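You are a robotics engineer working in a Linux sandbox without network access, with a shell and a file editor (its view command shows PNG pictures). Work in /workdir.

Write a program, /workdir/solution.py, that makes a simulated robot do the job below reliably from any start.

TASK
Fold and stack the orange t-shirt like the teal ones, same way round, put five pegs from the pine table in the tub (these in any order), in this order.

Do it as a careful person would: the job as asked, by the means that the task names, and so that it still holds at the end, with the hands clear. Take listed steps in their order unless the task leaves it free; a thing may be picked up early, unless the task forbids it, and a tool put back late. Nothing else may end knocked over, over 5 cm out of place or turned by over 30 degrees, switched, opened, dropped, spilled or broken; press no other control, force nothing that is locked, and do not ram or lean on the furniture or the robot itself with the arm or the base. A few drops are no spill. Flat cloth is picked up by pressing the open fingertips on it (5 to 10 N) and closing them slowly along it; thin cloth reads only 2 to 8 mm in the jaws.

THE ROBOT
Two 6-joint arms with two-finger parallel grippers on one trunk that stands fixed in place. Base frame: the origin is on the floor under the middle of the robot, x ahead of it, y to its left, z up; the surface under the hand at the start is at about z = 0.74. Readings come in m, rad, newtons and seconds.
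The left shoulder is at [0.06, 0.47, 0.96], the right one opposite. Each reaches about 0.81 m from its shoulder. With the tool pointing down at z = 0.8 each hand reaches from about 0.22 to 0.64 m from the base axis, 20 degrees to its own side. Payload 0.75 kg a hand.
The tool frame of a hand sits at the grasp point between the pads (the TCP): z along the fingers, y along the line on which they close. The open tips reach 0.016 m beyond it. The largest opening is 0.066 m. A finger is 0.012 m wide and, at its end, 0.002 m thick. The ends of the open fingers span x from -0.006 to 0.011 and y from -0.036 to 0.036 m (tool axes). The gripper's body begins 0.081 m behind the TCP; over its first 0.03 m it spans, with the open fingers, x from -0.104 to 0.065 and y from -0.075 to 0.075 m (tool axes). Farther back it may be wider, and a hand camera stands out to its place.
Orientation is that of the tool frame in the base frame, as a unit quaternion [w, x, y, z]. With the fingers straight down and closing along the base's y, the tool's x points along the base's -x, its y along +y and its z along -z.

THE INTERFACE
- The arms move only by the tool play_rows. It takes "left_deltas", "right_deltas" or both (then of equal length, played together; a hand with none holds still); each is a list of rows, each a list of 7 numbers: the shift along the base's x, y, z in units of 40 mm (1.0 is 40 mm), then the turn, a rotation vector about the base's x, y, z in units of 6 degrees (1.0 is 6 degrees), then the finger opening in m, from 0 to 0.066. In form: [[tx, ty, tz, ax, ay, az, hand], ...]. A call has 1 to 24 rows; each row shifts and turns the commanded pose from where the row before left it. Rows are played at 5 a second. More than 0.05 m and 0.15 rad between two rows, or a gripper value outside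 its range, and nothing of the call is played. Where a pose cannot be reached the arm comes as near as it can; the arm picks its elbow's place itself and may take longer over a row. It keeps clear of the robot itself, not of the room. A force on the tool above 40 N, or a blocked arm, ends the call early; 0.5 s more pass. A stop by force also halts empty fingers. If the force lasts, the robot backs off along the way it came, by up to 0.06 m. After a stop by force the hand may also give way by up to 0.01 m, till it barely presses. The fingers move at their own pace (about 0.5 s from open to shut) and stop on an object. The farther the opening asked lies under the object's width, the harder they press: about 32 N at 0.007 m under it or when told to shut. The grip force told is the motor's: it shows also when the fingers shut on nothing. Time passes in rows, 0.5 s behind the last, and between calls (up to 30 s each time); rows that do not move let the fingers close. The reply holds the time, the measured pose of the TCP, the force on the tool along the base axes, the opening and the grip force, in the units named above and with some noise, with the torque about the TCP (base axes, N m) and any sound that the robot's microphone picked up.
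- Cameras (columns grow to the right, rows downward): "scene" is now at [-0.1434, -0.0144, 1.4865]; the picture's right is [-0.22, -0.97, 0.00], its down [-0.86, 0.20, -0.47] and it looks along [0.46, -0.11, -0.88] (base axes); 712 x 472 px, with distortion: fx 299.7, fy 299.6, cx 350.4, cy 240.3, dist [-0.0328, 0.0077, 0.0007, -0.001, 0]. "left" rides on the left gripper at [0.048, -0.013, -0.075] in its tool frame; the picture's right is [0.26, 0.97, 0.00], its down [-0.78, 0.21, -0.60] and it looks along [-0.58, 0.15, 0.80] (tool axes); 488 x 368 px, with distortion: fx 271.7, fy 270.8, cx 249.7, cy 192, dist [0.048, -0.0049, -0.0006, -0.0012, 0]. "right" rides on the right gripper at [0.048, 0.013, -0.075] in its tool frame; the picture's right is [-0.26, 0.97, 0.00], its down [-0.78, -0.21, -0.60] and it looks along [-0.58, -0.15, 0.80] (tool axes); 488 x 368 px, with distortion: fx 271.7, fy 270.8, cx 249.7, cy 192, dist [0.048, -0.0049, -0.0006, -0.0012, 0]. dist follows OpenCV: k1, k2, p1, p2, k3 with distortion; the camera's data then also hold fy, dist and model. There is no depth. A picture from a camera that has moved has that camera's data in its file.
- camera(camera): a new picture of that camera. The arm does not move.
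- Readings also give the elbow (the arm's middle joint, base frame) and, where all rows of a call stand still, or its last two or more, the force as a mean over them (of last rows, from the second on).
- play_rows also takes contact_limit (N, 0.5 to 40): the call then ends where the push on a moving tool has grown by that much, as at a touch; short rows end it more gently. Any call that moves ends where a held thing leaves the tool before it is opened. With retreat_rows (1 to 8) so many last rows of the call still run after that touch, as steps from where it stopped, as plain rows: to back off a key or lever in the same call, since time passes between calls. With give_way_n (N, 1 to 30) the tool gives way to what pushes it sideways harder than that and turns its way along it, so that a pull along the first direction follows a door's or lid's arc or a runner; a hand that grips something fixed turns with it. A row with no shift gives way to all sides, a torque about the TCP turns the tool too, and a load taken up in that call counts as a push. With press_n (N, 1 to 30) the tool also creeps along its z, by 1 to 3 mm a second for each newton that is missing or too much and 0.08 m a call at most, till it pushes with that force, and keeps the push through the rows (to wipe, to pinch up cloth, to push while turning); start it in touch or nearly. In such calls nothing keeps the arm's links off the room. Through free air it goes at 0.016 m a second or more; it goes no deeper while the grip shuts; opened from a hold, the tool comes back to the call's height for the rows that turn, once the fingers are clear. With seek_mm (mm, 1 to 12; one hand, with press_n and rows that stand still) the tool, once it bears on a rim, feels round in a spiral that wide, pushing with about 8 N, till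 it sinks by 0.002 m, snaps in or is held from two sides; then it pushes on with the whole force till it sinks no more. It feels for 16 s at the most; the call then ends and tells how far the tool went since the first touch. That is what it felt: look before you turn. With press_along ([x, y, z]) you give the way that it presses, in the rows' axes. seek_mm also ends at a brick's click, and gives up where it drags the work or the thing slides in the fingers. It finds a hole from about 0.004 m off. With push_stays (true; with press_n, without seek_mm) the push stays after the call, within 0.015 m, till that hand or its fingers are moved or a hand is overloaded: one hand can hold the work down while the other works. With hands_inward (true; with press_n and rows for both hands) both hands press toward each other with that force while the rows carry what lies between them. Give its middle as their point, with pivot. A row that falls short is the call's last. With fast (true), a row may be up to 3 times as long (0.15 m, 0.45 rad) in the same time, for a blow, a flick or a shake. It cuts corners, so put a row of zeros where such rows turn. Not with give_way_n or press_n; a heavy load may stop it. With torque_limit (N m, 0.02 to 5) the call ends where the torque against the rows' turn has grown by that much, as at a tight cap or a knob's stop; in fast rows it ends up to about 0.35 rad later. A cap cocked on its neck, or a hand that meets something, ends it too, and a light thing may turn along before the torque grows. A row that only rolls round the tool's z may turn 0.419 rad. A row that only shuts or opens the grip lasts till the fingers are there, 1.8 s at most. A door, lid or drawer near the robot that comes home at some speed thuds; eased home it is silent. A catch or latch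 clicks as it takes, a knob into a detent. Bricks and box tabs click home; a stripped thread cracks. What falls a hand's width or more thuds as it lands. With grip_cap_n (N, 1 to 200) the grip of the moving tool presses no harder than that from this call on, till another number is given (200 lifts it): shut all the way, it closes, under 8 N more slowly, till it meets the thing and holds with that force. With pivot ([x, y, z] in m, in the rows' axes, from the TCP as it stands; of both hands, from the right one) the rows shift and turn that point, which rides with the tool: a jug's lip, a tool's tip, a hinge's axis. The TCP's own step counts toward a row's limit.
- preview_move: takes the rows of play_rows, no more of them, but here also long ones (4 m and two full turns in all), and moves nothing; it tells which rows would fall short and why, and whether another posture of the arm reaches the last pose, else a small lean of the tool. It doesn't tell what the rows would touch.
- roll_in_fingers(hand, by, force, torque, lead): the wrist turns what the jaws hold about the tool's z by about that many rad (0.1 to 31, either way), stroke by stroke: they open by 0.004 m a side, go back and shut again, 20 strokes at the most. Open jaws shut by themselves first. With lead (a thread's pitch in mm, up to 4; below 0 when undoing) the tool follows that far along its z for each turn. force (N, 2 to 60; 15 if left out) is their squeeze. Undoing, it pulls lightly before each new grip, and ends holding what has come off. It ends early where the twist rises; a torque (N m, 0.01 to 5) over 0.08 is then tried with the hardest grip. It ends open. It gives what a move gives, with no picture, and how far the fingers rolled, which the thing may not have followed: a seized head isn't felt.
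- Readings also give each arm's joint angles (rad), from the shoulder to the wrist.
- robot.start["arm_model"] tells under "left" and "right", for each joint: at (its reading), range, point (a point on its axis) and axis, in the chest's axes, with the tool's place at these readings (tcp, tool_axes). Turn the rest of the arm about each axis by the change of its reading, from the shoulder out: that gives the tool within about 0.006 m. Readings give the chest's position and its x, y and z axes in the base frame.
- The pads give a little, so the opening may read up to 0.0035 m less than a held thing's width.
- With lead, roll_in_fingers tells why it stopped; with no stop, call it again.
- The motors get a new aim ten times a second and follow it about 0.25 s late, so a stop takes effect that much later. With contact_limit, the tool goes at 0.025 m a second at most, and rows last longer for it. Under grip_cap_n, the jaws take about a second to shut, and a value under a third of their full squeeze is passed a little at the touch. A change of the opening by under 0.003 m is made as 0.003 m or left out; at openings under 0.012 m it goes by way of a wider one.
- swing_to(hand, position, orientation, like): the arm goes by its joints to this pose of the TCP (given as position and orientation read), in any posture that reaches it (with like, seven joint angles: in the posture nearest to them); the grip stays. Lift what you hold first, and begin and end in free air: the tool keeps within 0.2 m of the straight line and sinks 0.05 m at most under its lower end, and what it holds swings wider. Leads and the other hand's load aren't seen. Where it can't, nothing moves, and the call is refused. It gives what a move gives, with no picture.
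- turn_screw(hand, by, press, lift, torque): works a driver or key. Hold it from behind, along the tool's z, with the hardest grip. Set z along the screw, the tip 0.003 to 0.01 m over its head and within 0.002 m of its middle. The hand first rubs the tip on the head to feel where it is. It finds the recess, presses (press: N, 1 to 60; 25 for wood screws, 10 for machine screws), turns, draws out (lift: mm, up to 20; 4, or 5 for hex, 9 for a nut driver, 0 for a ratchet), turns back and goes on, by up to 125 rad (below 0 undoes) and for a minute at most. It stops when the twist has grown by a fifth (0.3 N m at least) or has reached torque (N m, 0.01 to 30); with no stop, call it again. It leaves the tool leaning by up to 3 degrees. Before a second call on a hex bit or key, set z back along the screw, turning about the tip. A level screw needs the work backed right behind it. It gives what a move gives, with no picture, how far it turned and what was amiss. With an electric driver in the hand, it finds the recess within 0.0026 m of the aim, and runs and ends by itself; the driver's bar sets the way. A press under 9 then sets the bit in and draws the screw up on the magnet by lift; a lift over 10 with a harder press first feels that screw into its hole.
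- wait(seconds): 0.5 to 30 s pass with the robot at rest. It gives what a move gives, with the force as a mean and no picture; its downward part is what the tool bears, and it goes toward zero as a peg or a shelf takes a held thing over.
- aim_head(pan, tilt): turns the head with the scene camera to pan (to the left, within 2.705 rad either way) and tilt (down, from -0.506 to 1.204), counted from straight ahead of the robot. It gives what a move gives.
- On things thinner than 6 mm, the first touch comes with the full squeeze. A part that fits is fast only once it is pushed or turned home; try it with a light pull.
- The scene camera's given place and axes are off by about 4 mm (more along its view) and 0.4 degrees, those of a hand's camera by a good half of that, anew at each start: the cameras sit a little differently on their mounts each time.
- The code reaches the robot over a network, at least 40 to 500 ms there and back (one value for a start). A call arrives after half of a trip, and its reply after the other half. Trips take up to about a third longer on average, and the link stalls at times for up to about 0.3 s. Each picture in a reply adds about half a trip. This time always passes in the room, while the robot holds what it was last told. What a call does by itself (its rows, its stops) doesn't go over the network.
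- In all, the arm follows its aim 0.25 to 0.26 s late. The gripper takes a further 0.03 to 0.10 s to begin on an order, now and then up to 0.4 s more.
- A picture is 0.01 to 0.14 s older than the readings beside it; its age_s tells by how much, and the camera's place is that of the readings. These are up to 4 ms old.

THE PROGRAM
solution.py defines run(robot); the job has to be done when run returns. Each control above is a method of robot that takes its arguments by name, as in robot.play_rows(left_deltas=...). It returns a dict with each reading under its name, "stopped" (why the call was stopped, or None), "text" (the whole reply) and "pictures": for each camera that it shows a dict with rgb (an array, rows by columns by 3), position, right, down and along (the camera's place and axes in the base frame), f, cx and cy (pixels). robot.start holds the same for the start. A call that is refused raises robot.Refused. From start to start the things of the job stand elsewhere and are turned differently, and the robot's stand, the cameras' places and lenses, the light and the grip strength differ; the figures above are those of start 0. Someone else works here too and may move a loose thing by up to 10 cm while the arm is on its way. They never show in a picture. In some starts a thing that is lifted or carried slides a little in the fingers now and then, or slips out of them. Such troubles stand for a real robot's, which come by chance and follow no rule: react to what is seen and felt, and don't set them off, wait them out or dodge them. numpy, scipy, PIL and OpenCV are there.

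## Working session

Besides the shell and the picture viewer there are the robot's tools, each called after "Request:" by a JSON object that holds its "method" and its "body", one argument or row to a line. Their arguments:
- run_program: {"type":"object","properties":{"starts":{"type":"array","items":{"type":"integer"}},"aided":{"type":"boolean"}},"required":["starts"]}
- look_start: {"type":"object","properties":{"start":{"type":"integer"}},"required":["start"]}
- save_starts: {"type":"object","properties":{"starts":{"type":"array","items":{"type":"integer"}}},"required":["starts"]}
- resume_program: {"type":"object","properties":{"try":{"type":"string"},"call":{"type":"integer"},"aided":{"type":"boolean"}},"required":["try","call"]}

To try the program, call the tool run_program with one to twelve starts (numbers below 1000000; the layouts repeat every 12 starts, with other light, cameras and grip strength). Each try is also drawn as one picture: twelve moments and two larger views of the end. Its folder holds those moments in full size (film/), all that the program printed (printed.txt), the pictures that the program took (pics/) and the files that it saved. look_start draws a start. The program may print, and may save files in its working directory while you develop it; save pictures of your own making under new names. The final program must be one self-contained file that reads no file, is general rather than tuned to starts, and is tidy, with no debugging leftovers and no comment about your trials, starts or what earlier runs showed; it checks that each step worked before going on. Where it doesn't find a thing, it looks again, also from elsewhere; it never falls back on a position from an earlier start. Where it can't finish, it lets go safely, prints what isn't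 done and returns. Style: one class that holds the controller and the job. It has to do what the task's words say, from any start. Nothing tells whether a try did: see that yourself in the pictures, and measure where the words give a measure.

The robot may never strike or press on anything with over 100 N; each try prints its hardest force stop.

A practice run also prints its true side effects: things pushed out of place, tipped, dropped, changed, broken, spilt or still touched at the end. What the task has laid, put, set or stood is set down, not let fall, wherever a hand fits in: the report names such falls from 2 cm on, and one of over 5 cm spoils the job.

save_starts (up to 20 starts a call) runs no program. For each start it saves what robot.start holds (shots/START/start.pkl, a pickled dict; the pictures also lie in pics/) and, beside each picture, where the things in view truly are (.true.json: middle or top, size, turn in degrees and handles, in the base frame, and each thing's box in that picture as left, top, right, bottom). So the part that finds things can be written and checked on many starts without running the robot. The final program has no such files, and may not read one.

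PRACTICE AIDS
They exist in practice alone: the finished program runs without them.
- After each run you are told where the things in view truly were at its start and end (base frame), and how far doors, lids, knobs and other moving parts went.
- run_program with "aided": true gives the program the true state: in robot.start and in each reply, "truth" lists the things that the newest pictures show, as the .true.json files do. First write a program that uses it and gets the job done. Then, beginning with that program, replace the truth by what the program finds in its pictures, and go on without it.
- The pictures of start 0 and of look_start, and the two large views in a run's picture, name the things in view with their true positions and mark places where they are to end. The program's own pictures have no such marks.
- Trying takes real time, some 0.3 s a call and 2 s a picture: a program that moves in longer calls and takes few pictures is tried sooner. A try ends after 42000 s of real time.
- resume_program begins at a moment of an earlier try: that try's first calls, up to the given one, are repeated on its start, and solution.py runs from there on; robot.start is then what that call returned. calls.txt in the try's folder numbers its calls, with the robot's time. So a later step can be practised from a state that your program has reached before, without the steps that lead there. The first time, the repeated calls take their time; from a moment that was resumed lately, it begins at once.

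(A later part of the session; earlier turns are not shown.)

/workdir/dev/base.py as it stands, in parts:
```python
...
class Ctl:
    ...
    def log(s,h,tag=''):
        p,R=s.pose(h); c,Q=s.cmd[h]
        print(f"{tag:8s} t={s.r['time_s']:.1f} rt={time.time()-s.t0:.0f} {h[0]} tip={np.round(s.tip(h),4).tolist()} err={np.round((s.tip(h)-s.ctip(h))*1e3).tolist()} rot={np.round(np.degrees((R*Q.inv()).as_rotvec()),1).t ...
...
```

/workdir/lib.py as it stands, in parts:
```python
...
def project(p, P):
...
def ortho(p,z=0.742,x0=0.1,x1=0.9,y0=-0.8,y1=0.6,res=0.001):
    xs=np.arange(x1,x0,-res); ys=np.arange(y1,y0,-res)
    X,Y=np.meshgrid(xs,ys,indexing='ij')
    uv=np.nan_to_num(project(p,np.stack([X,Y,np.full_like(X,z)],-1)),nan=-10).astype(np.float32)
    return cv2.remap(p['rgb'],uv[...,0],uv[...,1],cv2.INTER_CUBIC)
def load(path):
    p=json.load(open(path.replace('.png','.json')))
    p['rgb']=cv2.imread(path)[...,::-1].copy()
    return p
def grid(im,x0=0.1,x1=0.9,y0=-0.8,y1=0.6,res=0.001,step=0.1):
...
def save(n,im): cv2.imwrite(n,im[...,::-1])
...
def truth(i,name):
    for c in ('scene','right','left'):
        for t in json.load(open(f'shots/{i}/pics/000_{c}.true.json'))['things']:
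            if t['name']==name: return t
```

Request:
{"method": "run_program", "body": {
  "starts": [0,1,8,12],
  "aided": true
}}

```text
start 0: the program ran to its end; ended at 44 s after 32 calls; force stops 0; side effects: none; picture: runs/004_start0/film.png
truly, at the start (base frame, m): orange t-shirt middle [0.441, -0.265, 0.742], its own corners (two of the hem, then the upper outer ends) [[0.228, -0.454, 0.742], [0.193, -0.123, 0.742], [0.529, -0.001, 0.743], [0.582, -0.504, 0.743]], the middle of its top edge [0.643, -0.243, 0.742], 100% lying open; peg middle [0.304, 0.161, 0.748], turned 112.0 degrees; peg tub top [0.739, 0.26, 0.744], turned 75.0 degrees; peg middle [0.327, -0.06, 0.748], turned -169.0 degrees; peg middle [0.59, 0.117, 0.748], turned -60.0 degrees; peg middle [0.236, 0.002, 0.748], turned 89.0 degrees; peg middle [0.469, 0.12, 0.748], turned -23.0 degrees
truly, at the end (base frame, m): orange t-shirt middle [0.438, -0.238, 0.744], its own corners (two of the hem, then the upper outer ends) [[0.218, -0.357, 0.748], [0.199, -0.126, 0.742], [0.539, -0.014, 0.741], [0.524, -0.178, 0.755]], the middle of its top edge [0.641, -0.26, 0.742], 78% lying open; peg middle [0.304, 0.161, 0.748], turned 112.0 degrees; peg middle [0.327, -0.06, 0.748], turned -169.0 degrees; peg middle [0.59, 0.117, 0.748], turned -60.0 degrees; peg middle [0.236, 0.002, 0.748], turned 89.0 degrees; peg middle [0.469, 0.12, 0.748], turned -23.0 degrees; folded teal t-shirt middle [0.356, -0.616, 0.771], turned -90.0 degrees; folded teal t-shirt middle [0.355, -0.613, 0.75], turned -93.0 degrees; tub middle [0.739, 0.26, 0.762], turned 75.0 degrees
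1.0, -0.6, -0.2] F=[2.5, 0.7, 6.2] o=0.0357 g=0.0 q=[0.101, 0.133, 0.0, 2.445, 0.056, 0.813, -0.049] 
down     t=28.1 rt=199 r tip=[0.2622, -0.4407, 0.7612] err=[2.0, -0.0, 21.0] rot=[1.0, -0.6, -0.2] F=[4.0, 0.6, 7.4] o=0.0357 g=0.0 q=[0.099, 0.225, 0.0, 2.459, 0.065, 0.709, -0.059] 
press    t=29.5 rt=201 r tip=[0.262, -0.4407, 0.7556] err=[2.0, -0.0, 16.0] rot=[0.9, -0.5, -0.3] F=[0.9, -0.2, 6.2] o=0.0357 g=0.1 q=[0.099, 0.246, 0.0, 2.459, 0.066, 0.689, -0.059] 
close    t=30.9 rt=202 r tip=[0.2629, -0.4408, 0.7528] err=[3.0, -0.0, 13.0] rot=[0.8, -0.8, -0.5] F=[4.2, -1.1, 6.7] o=0.0 g=25.3 q=[0.099, 0.255, 0.0, 2.461, 0.066, 0.672, -0.058] 
unload   t=31.9 rt=203 r tip=[0.2564, -0.4415, 0.7761] err=[-4.0, -1.0, 6.0] rot=[0.8, 0.7, -0.2] F=[2.3, 1.0, -10.9] o=0.0 g=25.1 q=[0.099, 0.171, 0.0, 2.461, 0.059, 0.782, -0.051] 
arc      t=35.0 rt=207 r tip=[0.2473, -0.323, 0.7588] err=[-2.0, -5.0, 1.0] rot=[1.4, -0.1, 0.0] F=[-4.7, -9.1, 4.9] o=0.0 g=25.2 q=[0.991, 0.442, 0.0, 2.231, -0.435, 0.991, 1.223] 
   SHIRT held own [[0.0, -0.069, 0.008], [0.006, 0.163, 0.002], [0.356, 0.238, 0.001], [0.323, 0.077, 0.015]] neck [0.431, -0.017, 0.002] top 0.764 open 0.78 centre [0.232, 0.026, 0.004]
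open     t=36.3 rt=210 r tip=[0.248, -0.322, 0.7586] err=[-1.0, -4.0, 1.0] rot=[1.0, -0.2, 0.5] F=[-6.1, -9.5, 3.8] o=0.025 g=0.1 q=[0.997, 0.447, 0.0, 2.225, -0.442, 0.995, 1.223] 
away     t=38.3 rt=213 r tip=[0.2447, -0.2813, 0.8724] err=[0.0, -3.0, -6.0] rot=[-0.4, 0.3, 0.0] F=[7.7, 10.6, -1.6] o=0.025 g=0.0 q=[0.794, -0.119, 0.0, 2.32, 0.002, 0.951, 0.686] 
   SHIRT after own [[0.0, -0.069, 0.008], [0.006, 0.163, 0.002], [0.356, 0.238, 0.001], [0.323, 0.077, 0.015]] neck [0.431, -0.017, 0.002] top 0.764 open 0.78 centre [0.232, 0.026, 0.004]
go       t=41.0 rt=217 r tip=[0.2484, -0.6173, 0.9582] err=[-2.0, 3.0, -2.0] rot=[1.4, -0.3, 0.0] F=[-6.6, 6.6, -5.2] o=0.025 g=0.0 q=[-0.682, -0.344, 0.0, 2.215, 0.021, 1.283, -0.796] 
   SHIRT end own [[0.0, -0.069, 0.008], [0.006, 0.163, 0.002], [0.356, 0.238, 0.001], [0.323, 0.077, 0.015]] neck [0.431, -0.017, 0.002] top 0.764 open 0.78 centre [0.232, 0.026, 0.004]
wait     t=42.9 rt=221 r tip=[0.2486, -0.6192, 0.9588] err=[-1.0, 1.0, -1.0] rot=[1.4, -0.3, -0.1] F=[-8.0, 7.9, -6.2] o=0.025 g=0.2 q=[-0.688, -0.34, 0.0, 2.21, 0.021, 1.285, -0.799] 
wait     t=44.4 rt=222 r tip=[0.2486, -0.6192, 0.9588] err=[-1.0, 1.0, -1.0] rot=[1.4, -0.3, -0.1] F=[-6.8, 8.2, -5.1] o=0.025 g=0.0 q=[-0.688, -0.34, 0.0, 2.21, 0.021, 1.285, -0.799]

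start 1: the program ran to its end; ended at 27 s after 19 calls; force stops 0; side effects: none; picture: runs/004_start1/film.png
truly, at the start (base frame, m): orange t-shirt middle [0.441, -0.264, 0.742], its own corners (two of the hem, then the upper outer ends) [[0.228, -0.454, 0.742], [0.193, -0.123, 0.742], [0.529, -0.001, 0.743], [0.582, -0.503, 0.743]], the middle of its top edge [0.643, -0.243, 0.742], 100% lying open; peg middle [0.417, 0.182, 0.748], turned -141.0 degrees; peg tub top [0.699, 0.211, 0.744], turned -175.0 degrees; peg middle [0.51, 0.152, 0.748], turned 153.0 degrees; peg middle [0.346, -0.03, 0.748], turned -105.0 degrees; peg middle [0.472, 0.042, 0.748], turned -131.0 degrees; peg middle [0.368, 0.058, 0.748], turned -47.0 degrees
truly, at the end (base frame, m): orange t-shirt middle [0.432, -0.263, 0.745], its own corners (two of the hem, then the upper outer ends) [[0.218, -0.359, 0.756], [0.202, -0.137, 0.742], [0.527, -0.02, 0.741], [0.47, -0.451, 0.741]], the middle of its top edge [0.636, -0.264, 0.742], 85% lying open; peg middle [0.417, 0.182, 0.748], turned -141.0 degrees; peg middle [0.51, 0.152, 0.748], turned 153.0 degrees; peg middle [0.346, -0.03, 0.748], turned -105.0 degrees; peg middle [0.472, 0.042, 0.748], turned -131.0 degrees; peg middle [0.368, 0.058, 0.748], turned -47.0 degrees; folded teal t-shirt middle [0.36, -0.651, 0.771], turned -80.0 degrees; folded teal t-shirt middle [0.36, -0.642, 0.75], turned -83.0 degrees; tub middle [0.699, 0.211, 0.762], turned -175.0 degrees
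[0.7, -0.3, 0.2] F=[4.6, 1.3, 5.0] o=0.036 g=0.1 q=[0.124, 0.426, 0.0, 1.955, 0.017, 0.756, 0.003] 
down     t=7.8 rt=9 r tip=[0.4431, -0.4216, 0.7473] err=[-5.0, 1.0, 7.0] rot=[0.6, 0.1, 0.2] F=[-5.0, 0.5, 6.0] o=0.036 g=0.2 q=[0.119, 0.499, 0.0, 1.955, 0.017, 0.689, -0.003] 
press    t=9.3 rt=18 r tip=[0.4433, -0.4224, 0.7395] err=[-4.0, -0.0, -0.0] rot=[0.7, 0.0, -0.2] F=[-8.5, -0.8, 18.7] o=0.036 g=0.1 q=[0.117, 0.52, 0.0, 1.955, 0.019, 0.668, -0.002] 
close    t=11.2 rt=44 r tip=[0.4448, -0.4219, 0.7395] err=[-3.0, 0.0, -0.0] rot=[1.0, -0.1, -0.1] F=[-1.9, -0.9, 14.5] o=0.0025 g=14.0 q=[0.115, 0.52, 0.0, 1.951, 0.028, 0.667, -0.012] 
unload   t=12.3 rt=58 r tip=[0.4377, -0.423, 0.7522] err=[-10.0, -1.0, -18.0] rot=[0.7, 1.6, 0.2] F=[4.6, 1.0, -9.5] o=0.0023 g=14.2 q=[0.115, 0.489, 0.0, 1.953, 0.024, 0.73, -0.01] 
arc      t=15.7 rt=97 r tip=[0.4286, -0.3014, 0.7658] err=[-4.0, -3.0, 8.0] rot=[1.0, 0.2, 0.4] F=[-12.1, -9.9, 3.7] o=0.0023 g=14.7 q=[0.682, 0.703, 0.0, 1.625, -0.525, 1.215, 0.857] 
   SHIRT held own [[0.0, -0.071, 0.016], [0.007, 0.152, 0.002], [0.343, 0.234, 0.001], [0.241, -0.188, 0.001]] neck [0.426, -0.02, 0.002] top 0.773 open 0.85 centre [0.223, 0.002, 0.005]
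open     t=17.4 rt=114 r tip=[0.4291, -0.3014, 0.7654] err=[-4.0, -3.0, 7.0] rot=[0.6, 0.2, 0.3] F=[-12.7, -11.0, 4.5] o=0.0254 g=0.1 q=[0.682, 0.71, 0.0, 1.616, -0.527, 1.223, 0.857] 
away     t=19.6 rt=116 r tip=[0.4258, -0.2607, 0.8734] err=[-3.0, -2.0, -5.0] rot=[-0.3, 1.5, 0.0] F=[15.7, 9.4, -1.9] o=0.0254 g=0.0 q=[0.517, 0.347, 0.0, 1.682, 0.007, 1.138, 0.407] 
   SHIRT after own [[0.0, -0.071, 0.016], [0.007, 0.152, 0.002], [0.343, 0.234, 0.001], [0.241, -0.189, 0.001]] neck [0.426, -0.02, 0.002] top 0.771 open 0.85 centre [0.223, 0.002, 0.005]
go       t=23.0 rt=123 r tip=[0.2465, -0.6155, 0.9653] err=[-3.0, 4.0, 5.0] rot=[1.8, 0.9, 0.2] F=[-0.7, 1.5, -9.1] o=0.0254 g=0.0 q=[-0.675, -0.344, 0.0, 2.19, 0.014, 1.328, -0.787] 
   SHIRT end own [[0.0, -0.071, 0.016], [0.007, 0.152, 0.002], [0.343, 0.234, 0.001], [0.241, -0.189, 0.001]] neck [0.426, -0.02, 0.002] top 0.771 open 0.85 centre [0.223, 0.002, 0.005]
wait     t=25.3 rt=127 r tip=[0.2462, -0.6165, 0.9659] err=[-4.0, 3.0, 6.0] rot=[1.7, 0.9, -0.1] F=[-1.3, 2.4, -8.7] o=0.0254 g=0.0 q=[-0.681, -0.344, 0.0, 2.187, 0.014, 1.33, -0.791] 
wait     t=26.9 rt=129 r tip=[0.2462, -0.6166, 0.9659] err=[-4.0, 3.0, 6.0] rot=[1.7, 0.9, -0.1] F=[-1.0, 1.7, -8.9] o=0.0254 g=0.1 q=[-0.681, -0.344, 0.0, 2.187, 0.014, 1.33, -0.791]

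start 8: the program ran to its end; ended at 40 s after 32 calls; force stops 0; side effects: none; picture: runs/004_start8/film.png
truly, at the start (base frame, m): orange t-shirt middle [0.441, -0.265, 0.742], its own corners (two of the hem, then the upper outer ends) [[0.228, -0.454, 0.742], [0.193, -0.123, 0.742], [0.529, -0.001, 0.743], [0.582, -0.504, 0.743]], the middle of its top edge [0.643, -0.243, 0.742], 100% lying open; peg middle [0.479, 0.058, 0.748], turned 35.0 degrees; peg tub top [0.687, 0.298, 0.744], turned 105.0 degrees; peg middle [0.379, 0.184, 0.748], turned -112.0 degrees; peg middle [0.361, 0.087, 0.748], turned -169.0 degrees; peg middle [0.577, 0.062, 0.748], turned 154.0 degrees; peg middle [0.347, 0.01, 0.748], turned 170.0 degrees
truly, at the end (base frame, m): orange t-shirt middle [0.439, -0.242, 0.745], its own corners (two of the hem, then the upper outer ends) [[0.218, -0.364, 0.747], [0.203, -0.127, 0.742], [0.543, -0.019, 0.742], [0.532, -0.187, 0.754]], the middle of its top edge [0.643, -0.267, 0.742], 77% lying open; peg middle [0.479, 0.058, 0.748], turned 35.0 degrees; peg middle [0.379, 0.184, 0.748], turned -112.0 degrees; peg middle [0.361, 0.087, 0.748], turned -169.0 degrees; peg middle [0.347, 0.01, 0.748], turned 170.0 degrees; folded teal t-shirt middle [0.36, -0.629, 0.771], turned -72.0 degrees; folded teal t-shirt middle [0.358, -0.623, 0.75], turned -74.0 degrees; tub middle [0.687, 0.298, 0.762], turned 105.0 degrees
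2, 0.4] F=[-10.4, 0.7, 4.7] o=0.036 g=0.1 q=[-0.028, 0.665, 0.0, 1.548, 0.033, 0.925, 0.37] 
down     t=22.1 rt=62 r tip=[0.5361, -0.4776, 0.742] err=[-4.0, -2.0, 2.0] rot=[1.4, -0.5, 0.3] F=[-15.3, -0.6, 10.7] o=0.0358 g=0.0 q=[-0.028, 0.717, 0.0, 1.538, 0.033, 0.88, 0.37] 
press    t=23.5 rt=82 r tip=[0.5377, -0.4779, 0.7418] err=[-3.0, -2.0, 2.0] rot=[1.4, -0.9, 0.3] F=[-12.3, 0.1, 11.4] o=0.0358 g=0.2 q=[-0.028, 0.719, 0.0, 1.536, 0.033, 0.874, 0.37] 
close    t=24.8 rt=98 r tip=[0.5393, -0.4758, 0.742] err=[-1.0, -0.0, 2.0] rot=[1.5, -1.1, 0.4] F=[-9.1, 1.3, 12.1] o=0.0037 g=31.0 q=[-0.024, 0.719, 0.0, 1.534, 0.035, 0.871, 0.37] 
unload   t=25.8 rt=112 r tip=[0.5294, -0.4758, 0.7455] err=[-11.0, -0.0, -24.0] rot=[1.5, 1.6, 0.4] F=[1.7, 0.4, -8.4] o=0.0037 g=31.2 q=[-0.024, 0.71, 0.0, 1.534, 0.033, 0.925, 0.372] 
arc      t=29.0 rt=156 r tip=[0.5064, -0.2304, 0.7711] err=[-4.0, -5.0, 13.0] rot=[1.7, 1.5, -0.9] F=[-19.3, -15.6, 3.6] o=0.0034 g=30.9 q=[0.682, 1.033, 0.0, 0.916, -0.459, 1.56, 0.148] 
   SHIRT held own [[-0.0, -0.075, 0.008], [0.01, 0.161, 0.002], [0.359, 0.233, 0.002], [0.347, 0.042, 0.039]] neck [0.432, -0.024, 0.002] top 0.791 open 0.76 centre [0.233, 0.022, 0.007]
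open     t=30.3 rt=174 r tip=[0.5073, -0.2301, 0.7707] err=[-3.0, -5.0, 13.0] rot=[1.2, 1.8, -0.6] F=[-19.8, -16.4, 4.2] o=0.0254 g=0.0 q=[0.684, 1.045, 0.0, 0.895, -0.463, 1.576, 0.138] 
away     t=32.8 rt=183 r tip=[0.5037, -0.1889, 0.8732] err=[-3.0, -3.0, -5.0] rot=[0.1, 2.0, 0.6] F=[21.9, 14.8, 0.1] o=0.0254 g=0.2 q=[0.557, 0.695, 0.0, 1.089, 0.021, 1.386, 0.438] 
   SHIRT after own [[-0.0, -0.076, 0.007], [0.01, 0.161, 0.002], [0.359, 0.233, 0.002], [0.33, 0.067, 0.014]] neck [0.432, -0.024, 0.002] top 0.769 open 0.77 centre [0.232, 0.022, 0.005]
go       t=36.3 rt=188 r tip=[0.2498, -0.6183, 0.9716] err=[-0.0, 2.0, 12.0] rot=[2.9, 0.8, 0.0] F=[-1.3, 1.6, -8.2] o=0.0254 g=0.0 q=[-0.689, -0.325, 0.0, 2.154, 0.03, 1.36, -0.805] 
   SHIRT end own [[-0.0, -0.076, 0.007], [0.01, 0.161, 0.002], [0.359, 0.233, 0.002], [0.33, 0.067, 0.014]] neck [0.432, -0.024, 0.002] top 0.769 open 0.77 centre [0.232, 0.022, 0.005]
wait     t=38.2 rt=191 r tip=[0.2492, -0.6199, 0.9719] err=[-1.0, 0.0, 12.0] rot=[2.9, 0.8, -0.1] F=[0.4, 1.0, -6.6] o=0.0254 g=0.0 q=[-0.696, -0.325, 0.0, 2.152, 0.03, 1.36, -0.808] 
wait     t=39.9 rt=193 r tip=[0.2492, -0.6199, 0.9719] err=[-1.0, 0.0, 12.0] rot=[2.9, 0.8, -0.1] F=[0.7, 0.5, -6.6] o=0.0254 g=0.0 q=[-0.696, -0.325, 0.0, 2.152, 0.03, 1.36, -0.808]

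start 12: the program ran to its end; ended at 31 s after 19 calls; force stops 0; side effects: none; picture: runs/004_start12/film.png
truly, at the start (base frame, m): orange t-shirt middle [0.441, -0.265, 0.742], its own corners (two of the hem, then the upper outer ends) [[0.228, -0.454, 0.742], [0.193, -0.123, 0.742], [0.529, -0.001, 0.743], [0.582, -0.504, 0.743]], the middle of its top edge [0.643, -0.243, 0.742], 100% lying open; peg middle [0.304, 0.161, 0.748], turned 112.0 degrees; peg tub top [0.739, 0.26, 0.744], turned 75.0 degrees; peg middle [0.327, -0.06, 0.748], turned -169.0 degrees; peg middle [0.59, 0.117, 0.748], turned -60.0 degrees; peg middle [0.236, 0.002, 0.748], turned 89.0 degrees; peg middle [0.469, 0.12, 0.748], turned -23.0 degrees; tub middle [0.739, 0.26, 0.762], turned 75.0 degrees
truly, at the end (base frame, m): orange t-shirt middle [0.437, -0.244, 0.745], its own corners (two of the hem, then the upper outer ends) [[0.227, -0.372, 0.747], [0.201, -0.13, 0.742], [0.532, -0.014, 0.742], [0.485, -0.344, 0.764]], the middle of its top edge [0.642, -0.258, 0.742], 76% lying open; peg middle [0.304, 0.161, 0.748], turned 112.0 degrees; peg middle [0.327, -0.06, 0.748], turned -169.0 degrees; peg middle [0.59, 0.117, 0.748], turned -60.0 degrees; peg middle [0.236, 0.002, 0.748], turned 89.0 degrees; peg middle [0.469, 0.12, 0.748], turned -23.0 degrees; folded teal t-shirt middle [0.356, -0.616, 0.771], turned -90.0 degrees; folded teal t-shirt middle [0.355, -0.613, 0.75], turned -93.0 degrees; tub middle [0.739, 0.26, 0.762], turned 75.0 degrees
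, -0.1] F=[2.2, 0.8, 5.4] o=0.036 g=0.2 q=[0.028, 0.534, 0.0, 1.766, 0.023, 0.834, -0.093] 
down     t=7.9 rt=16 r tip=[0.4894, -0.4543, 0.7473] err=[-1.0, 1.0, 7.0] rot=[0.9, -0.5, -0.1] F=[2.4, 0.6, 6.2] o=0.036 g=0.1 q=[0.028, 0.592, 0.0, 1.768, 0.023, 0.773, -0.094] 
press    t=9.6 rt=35 r tip=[0.4914, -0.4542, 0.7415] err=[1.0, 1.0, 2.0] rot=[1.0, -1.0, -0.1] F=[-5.4, 0.3, 15.4] o=0.036 g=0.1 q=[0.028, 0.606, 0.0, 1.768, 0.024, 0.752, -0.094] 
close    t=12.0 rt=71 r tip=[0.4931, -0.4562, 0.7414] err=[3.0, -1.0, 1.0] rot=[0.9, -1.4, -0.1] F=[2.4, -1.3, 14.3] o=0.0031 g=23.5 q=[0.024, 0.606, 0.0, 1.768, 0.021, 0.744, -0.094] 
unload   t=13.3 rt=88 r tip=[0.4839, -0.4562, 0.749] err=[-6.0, -1.0, -21.0] rot=[0.7, 1.2, -0.1] F=[13.4, -0.5, -8.5] o=0.0028 g=23.4 q=[0.024, 0.588, 0.0, 1.766, 0.019, 0.808, -0.093] 
arc      t=17.0 rt=130 r tip=[0.4638, -0.2597, 0.7666] err=[-5.0, -3.0, 9.0] rot=[0.4, 0.3, -0.2] F=[-12.5, -8.0, 4.3] o=0.0028 g=23.0 q=[0.476, 0.616, 0.0, 1.634, 0.012, 0.892, 0.365] 
   SHIRT held own [[0.008, -0.085, 0.007], [0.007, 0.159, 0.002], [0.349, 0.239, 0.002], [0.266, -0.082, 0.024]] neck [0.432, -0.015, 0.002] top 0.777 open 0.76 centre [0.231, 0.02, 0.006]
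open     t=20.2 rt=162 r tip=[0.4638, -0.2592, 0.7661] err=[-5.0, -3.0, 8.0] rot=[0.6, 0.3, -0.2] F=[3.7, 3.1, 0.5] o=0.0248 g=0.1 q=[0.476, 0.616, 0.0, 1.634, 0.014, 0.892, 0.363] 
away     t=22.0 rt=176 r tip=[0.4592, -0.2202, 0.8647] err=[-5.0, -4.0, -13.0] rot=[-0.5, 1.7, -0.1] F=[0.7, -0.9, -8.7] o=0.0248 g=0.0 q=[0.557, 0.515, 0.0, 1.436, 0.009, 1.223, 0.45] 
   SHIRT after own [[0.008, -0.085, 0.007], [0.007, 0.159, 0.002], [0.349, 0.239, 0.002], [0.267, -0.084, 0.024]] neck [0.432, -0.015, 0.002] top 0.767 open 0.76 centre [0.23, 0.02, 0.005]
go       t=26.3 rt=182 r tip=[0.2478, -0.6151, 0.9652] err=[-2.0, 5.0, 5.0] rot=[1.7, 0.5, 0.0] F=[-0.6, 0.6, -8.1] o=0.0248 g=0.0 q=[-0.674, -0.347, 0.0, 2.192, 0.017, 1.321, -0.785] 
   SHIRT end own [[0.008, -0.085, 0.007], [0.007, 0.159, 0.002], [0.349, 0.239, 0.002], [0.267, -0.084, 0.024]] neck [0.432, -0.015, 0.002] top 0.767 open 0.76 centre [0.23, 0.02, 0.005]
wait     t=29.3 rt=186 r tip=[0.2469, -0.6163, 0.9654] err=[-3.0, 4.0, 5.0] rot=[1.6, 0.4, -0.2] F=[1.3, 1.7, -8.2] o=0.0248 g=0.0 q=[-0.681, -0.347, 0.0, 2.192, 0.017, 1.321, -0.789] 
wait     t=31.2 rt=188 r tip=[0.2469, -0.6163, 0.9654] err=[-3.0, 4.0, 5.0] rot=[1.6, 0.4, -0.2] F=[-0.5, 1.2, -8.0] o=0.0248 g=0.1 q=[-0.681, -0.347, 0.0, 2.192, 0.017, 1.321, -0.789]
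```

```bash
cd /workdir; cat > mont.py <<'EOF'
import sys,glob,os
from lib import *
# usage: mont.py out mode cols dirs... ; mode: o = ortho scene, l/r = hand cams, s = scene crop
out,mode,cols=sys.argv[1],sys.argv[2],int(sys.argv[3])
x0,x1,y0,y1=[float(x) for x in os.environ.get('BOX','0.15,0.75,-0.75,0.1').split(',')]
res=float(os.environ.get('RES','0.0018')); Z=float(os.environ.get('Z','0.745'))
ims=[]
for a in sys.argv[4:]:
    d,_,sel=a.partition(':')
    fs=sorted(f for m in mode for f in glob.glob(f"runs/{d}/pics/*_{ {'o':'scene','s':'scene','l':'left','r':'right'}[m]}.png") if '/000_' not in f)
    if sel: fs=eval(f'fs[{sel}]') if ':' in sel else [fs[int(i)] for i in sel.split(',')]
    for f in fs:
        p=load(f)
        if 'scene' in f and 'o' in mode: im=grid(ortho(p,Z,x0,x1,y0,y1,res),x0,x1,y0,y1,res)
        else: im=p['rgb'].copy()
        im=np.clip(255*(im/255.*float(os.environ.get('G','1')))**0.85,0,255).astype(np.uint8)
        cv2.putText(im,d+' '+os.path.basename(f)[:-4],(5,im.shape[0]-6),0,0.45,(0,255,0),1); ims.append(im)
H=max(i.shape[0] for i in ims); W=max(i.shape[1] for i in ims)
ims=[np.pad(i,((0,H-i.shape[0]),(0,W-i.shape[1]),(0,0))) for i in ims]
while len(ims)%cols: ims.append(np.zeros_like(ims[0]))
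save(out,np.vstack([np.hstack(ims[i:i+cols]) for i in range(0,len(ims),cols)]))
EOF
python3 mont.py /tmp/a.png o 3 004_start0:0,1,4 004_start1 004_start8:0,1,4 004_start12; python3 mont.py /tmp/b.png r 3 004_start0 004_start1 004_start8 004_start12; python3 mont.py /tmp/c.png l 3 004_start0:0,1 004_start1:1 004_start8:0,4 004_start12:1; grep -E "^(close|press|down)" runs/004_start{0,8}/printed.txt | cut -c1-200 | sed -n '1,3p;7,9p'
```

```text
runs/004_start0/printed.txt:down     t=7.8 rt=13 r tip=[0.5329, -0.4772, 0.7441] err=[-7.0, -1.0, 4.0] rot=[0.5, 0.2, 0.3] F=[-15.1, -1.0, 5.6] o=0.0359 g=0.0 q=[-0.019, 0.71, 0.0, 1.541, 0.012, 0.894
runs/004_start0/printed.txt:press    t=9.2 rt=31 r tip=[0.5372, -0.4771, 0.7415] err=[-3.0, -1.0, 2.0] rot=[0.6, -0.6, 0.2] F=[-14.6, 0.4, 13.4] o=0.0357 g=0.1 q=[-0.019, 0.719, 0.0, 1.536, 0.014, 0.8
runs/004_start0/printed.txt:close    t=15.4 rt=114 r tip=[0.5389, -0.4746, 0.7416] err=[-1.0, 1.0, 2.0] rot=[0.6, -1.1, 0.1] F=[-9.8, 0.5, 12.2] o=0.0088 g=4.5 q=[-0.016, 0.719, 0.0, 1.536, 0.016, 0.8
runs/004_start8/printed.txt:down     t=7.6 rt=14 r tip=[0.262, -0.4407, 0.7505] err=[1.0, 0.0, 10.0] rot=[1.2, -0.8, -0.1] F=[3.9, 1.8, 6.5] o=0.036 g=0.1 q=[0.098, 0.264, 0.0, 2.464, 0.072, 0.661, -0
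runs/004_start8/printed.txt:press    t=9.0 rt=21 r tip=[0.2615, -0.4411, 0.7451] err=[0.0, -0.0, 5.0] rot=[1.2, -0.7, -0.2] F=[3.1, 0.1, 7.1] o=0.036 g=0.0 q=[0.096, 0.284, 0.0, 2.464, 0.075, 0.642, -
runs/004_start8/printed.txt:close    t=10.2 rt=29 r tip=[0.2618, -0.4411, 0.7429] err=[1.0, -0.0, 3.0] rot=[1.2, -0.7, -0.2] F=[2.9, -0.2, 6.1] o=0.0 g=24.1 q=[0.096, 0.293, 0.0, 2.464, 0.075, 0.632, 
```

View /tmp/a.png

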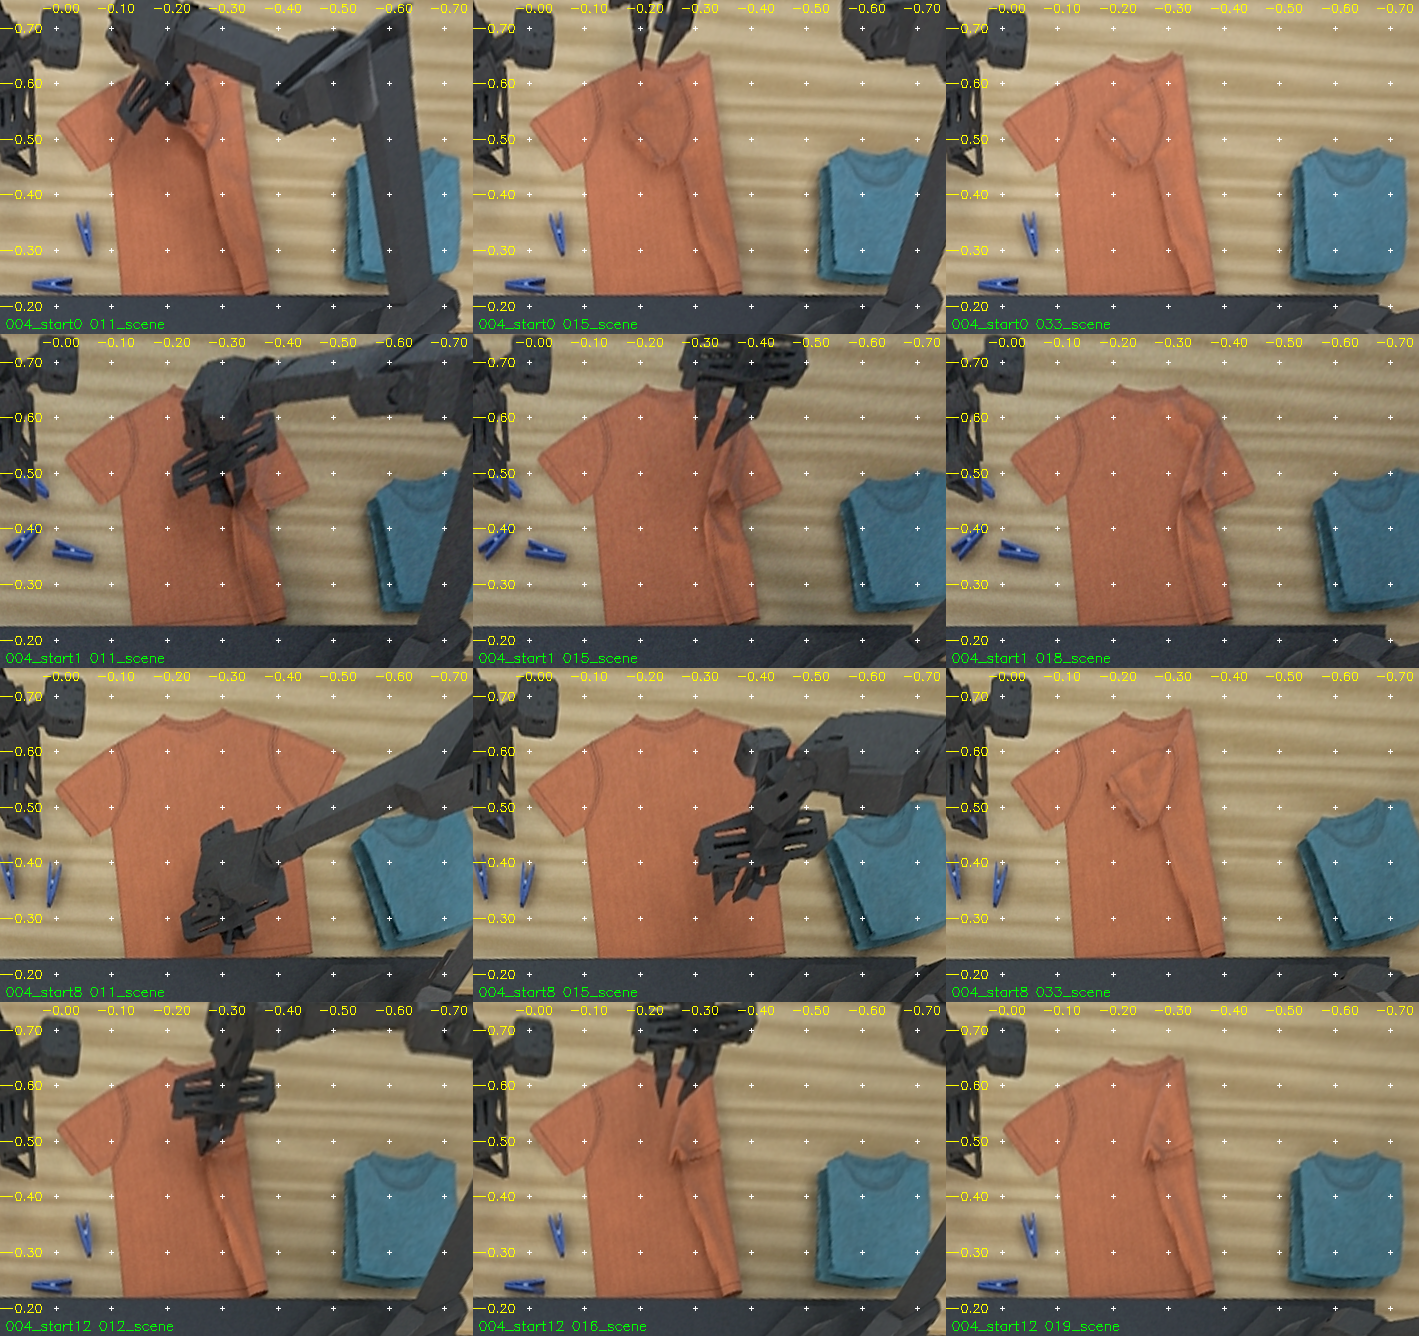

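View /tmp/b.png

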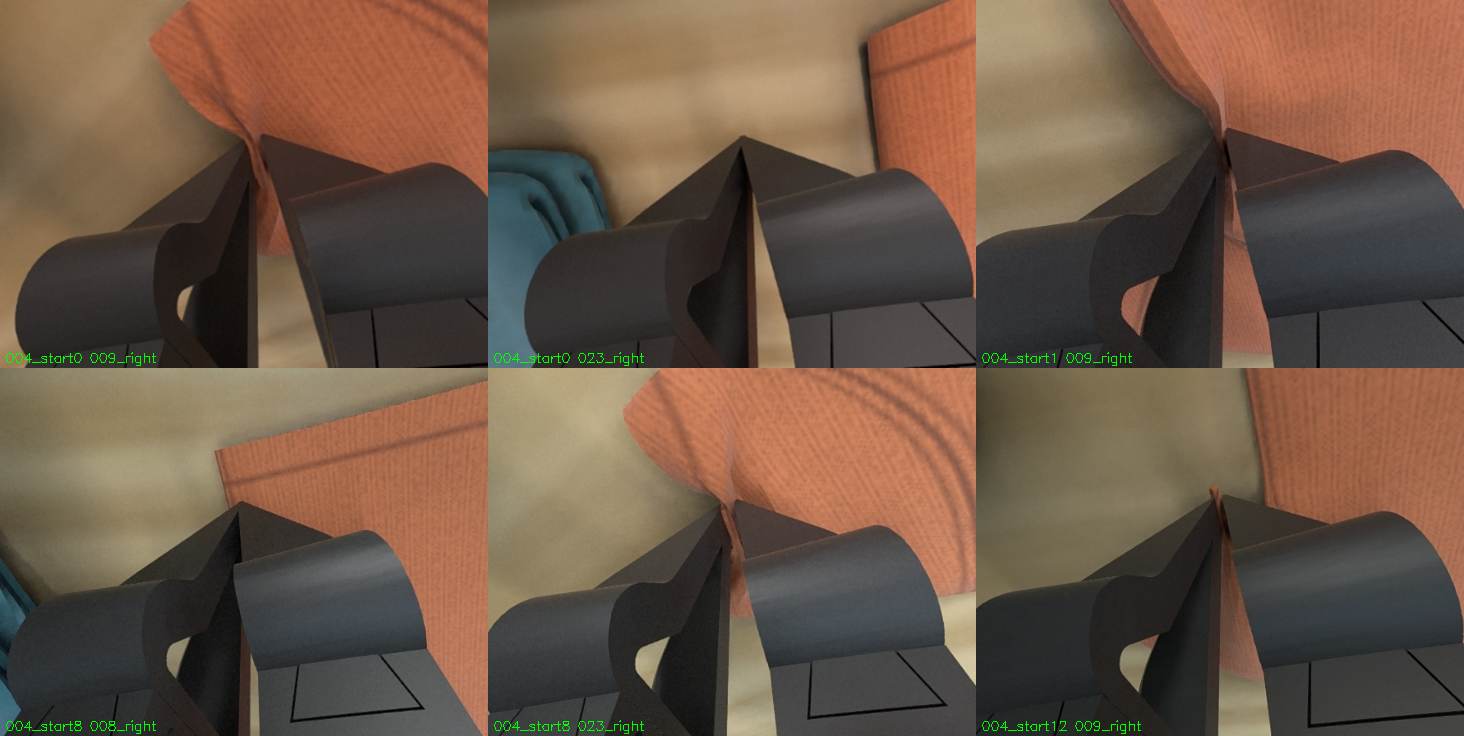

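View /tmp/c.png

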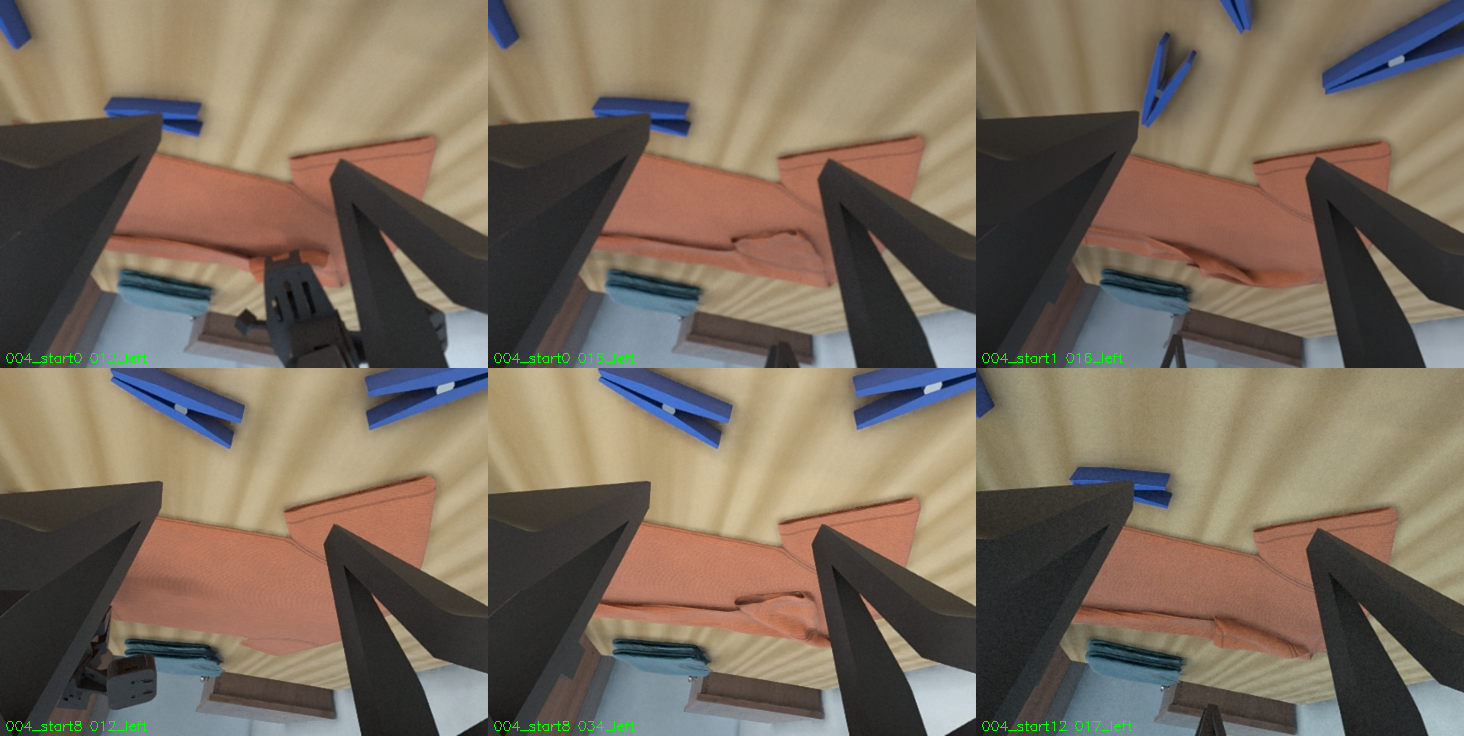

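```bash
cd /workdir; ls; cat > colstat.py <<'EOF'
from lib import *
def ab(px):
    px=px.astype(float)+4; return np.log(px[...,0]/px[...,1]),np.log(px[...,2]/px[...,1]),px.mean(-1)
for i in range(20):
    d=pickle.load(open(f'shots/{i}/start.pkl','rb')); p=d['pictures']['scene']
    t=truth(i,'orange t-shirt'); c=np.array(t['centre'])
    def samp(x,y,z,r,q=(50,)):
        g=np.stack(np.meshgrid(np.linspace(-r,r,21),np.linspace(-r,r,21)),-1).reshape(-1,2)+[x,y]
        uv=project(p,np.c_[g,np.full(len(g),z)]).round().astype(int)
        a,b,l=ab(p['rgb'][uv[:,1].clip(0,471),uv[:,0].clip(0,711)])
        return ' '.join(f'{np.percentile(a,k):5.2f}' for k in q)+' |'+' '.join(f'{np.percentile(b,k):5.2f}' for k in q)+f' {np.median(l):4.0f}'
    print(i,'shirt',samp(c[0]-0.1,c[1],.742,.06,(2,50)),' table',samp(0.34,c[1]+0.52,.74,.08,(50,95)),' pile',samp(0.34,c[1]-0.37,.78,.04),' plate',samp(0.1,0,.83,.04))
EOF
python3 colstat.py
```

```text
dev
lib.py
mont.py
pics
runs
shots
solution.py
start0
0 shirt  0.53  0.55 |-0.36 -0.34  119  table  0.12  0.15 |-0.27 -0.22  150  pile -0.50 | 0.18  110  plate -0.12 | 0.14   64
1 shirt  0.51  0.54 |-0.37 -0.32   98  table  0.11  0.14 |-0.25 -0.21  129  pile -0.52 | 0.19   85  plate -0.13 | 0.15   54
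2 shirt  0.49  0.50 |-0.32 -0.29  104  table  0.07  0.11 |-0.23  0.27  138  pile -0.60 | 0.23   97  plate -0.18 | 0.17   56
3 shirt  0.55  0.56 |-0.35 -0.34  118  table  0.15  0.17 |-0.28 -0.23  159  pile  0.14 |-0.25  103  plate -0.10 | 0.12   61
4 shirt  0.53  0.57 |-0.45 -0.38   57  table  0.11  0.15 |-0.30 -0.24   81  pile -0.59 | 0.17   55  plate -0.19 | 0.16   30
5 shirt  0.52  0.55 |-0.43 -0.38  105  table  0.12  0.15 |-0.31 -0.26  147  pile -0.53 | 0.14   92  plate -0.13 | 0.09   55
6 shirt  0.55  0.57 |-0.40 -0.37  105  table  0.14  0.17 |-0.30 -0.25  136  pile -0.50 | 0.15   94  plate -0.10 | 0.12   54
7 shirt  0.53  0.56 |-0.41 -0.36  105  table  0.13  0.17 |-0.29 -0.17  135  pile -0.52 | 0.16   92  plate -0.12 | 0.13   53
8 shirt  0.51  0.54 |-0.40 -0.37  112  table  0.12  0.15 |-0.29  0.03  142  pile -0.51 | 0.15   98  plate -0.12 | 0.09   61
9 shirt  0.52  0.56 |-0.41 -0.36   84  table  0.13  0.16 |-0.29 -0.25  116  pile -0.52 | 0.16   76  plate -0.13 | 0.12   50
10 shirt  0.50  0.52 |-0.34 -0.32   99  table  0.10  0.12 |-0.27 -0.23  134  pile -0.56 | 0.19   86  plate -0.16 | 0.13   52
11 shirt  0.54  0.56 |-0.42 -0.39  143  table  0.15  0.19 |-0.30 -0.13  183  pile -0.44 | 0.13  115  plate -0.07 | 0.08   74
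12 shirt  0.53  0.55 |-0.39 -0.37  103  table  0.15  0.18 |-0.30 -0.24  133  pile -0.51 | 0.15   96  plate -0.13 | 0.11   58
13 shirt  0.57  0.61 |-0.48 -0.43  112  table  0.18  0.21 |-0.36 -0.31  151  pile -0.46 | 0.09   99  plate -0.07 | 0.06   61
14 shirt  0.53  0.54 |-0.39 -0.37  139  table  0.13  0.15 |-0.28  0.12  178  pile -0.50 | 0.14  133  plate -0.11 | 0.11   75
15 shirt  0.52  0.54 |-0.38 -0.36  125  table  0.12  0.14 |-0.29 -0.24  169  pile  0.11 |-0.27  109  plate -0.14 | 0.12   63
16 shirt  0.64  0.66 |-0.44 -0.41   93  table  0.22  0.25 |-0.34 -0.25  134  pile -0.45 | 0.13   82  plate -0.02 | 0.09   48
17 shirt  0.58  0.61 |-0.40 -0.36  119  table  0.18  0.21 |-0.29 -0.24  154  pile -0.45 | 0.16  107  plate -0.07 | 0.12   62
18 shirt  0.46  0.48 |-0.36 -0.34  114  table  0.07  0.09 |-0.27 -0.22  155  pile -0.60 | 0.18  100  plate -0.18 | 0.14   60
19 shirt  0.57  0.60 |-0.37 -0.35  110  table  0.17  0.20 |-0.28 -0.14  140  pile -0.46 | 0.17  101  plate -0.07 | 0.13   57
```

Request:
{"method": "save_starts", "body": {
  "starts": [20,21,22,23,24,25,31,32,36,37,43,44,48,49,55,56,60,61,67,68]
}}

```text
shots/20: start.pkl, pics/000_scene.true.json, pics/000_right.true.json, pics/000_left.true.json
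shots/21: start.pkl, pics/000_scene.true.json, pics/000_right.true.json, pics/000_left.true.json
shots/22: start.pkl, pics/000_scene.true.json, pics/000_right.true.json, pics/000_left.true.json
shots/23: start.pkl, pics/000_scene.true.json, pics/000_right.true.json, pics/000_left.true.json
shots/24: start.pkl, pics/000_scene.true.json, pics/000_right.true.json, pics/000_left.true.json
shots/25: start.pkl, pics/000_scene.true.json, pics/000_right.true.json, pics/000_left.true.json
shots/31: start.pkl, pics/000_scene.true.json, pics/000_right.true.json, pics/000_left.true.json
shots/32: start.pkl, pics/000_scene.true.json, pics/000_right.true.json, pics/000_left.true.json
shots/36: start.pkl, pics/000_scene.true.json, pics/000_right.true.json, pics/000_left.true.json
shots/37: start.pkl, pics/000_scene.true.json, pics/000_right.true.json, pics/000_left.true.json
shots/43: start.pkl, pics/000_scene.true.json, pics/000_right.true.json, pics/000_left.true.json
shots/44: start.pkl, pics/000_scene.true.json, pics/000_right.true.json, pics/000_left.true.json
shots/48: start.pkl, pics/000_scene.true.json, pics/000_right.true.json, pics/000_left.true.json
shots/49: start.pkl, pics/000_scene.true.json, pics/000_right.true.json, pics/000_left.true.json
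shots/55: start.pkl, pics/000_scene.true.json, pics/000_right.true.json, pics/000_left.true.json
shots/56: start.pkl, pics/000_scene.true.json, pics/000_right.true.json, pics/000_left.true.json
shots/60: start.pkl, pics/000_scene.true.json, pics/000_right.true.json, pics/000_left.true.json
shots/61: start.pkl, pics/000_scene.true.json, pics/000_right.true.json, pics/000_left.true.json
shots/67: start.pkl, pics/000_scene.true.json, pics/000_right.true.json, pics/000_left.true.json
shots/68: start.pkl, pics/000_scene.true.json, pics/000_right.true.json, pics/000_left.true.json
```

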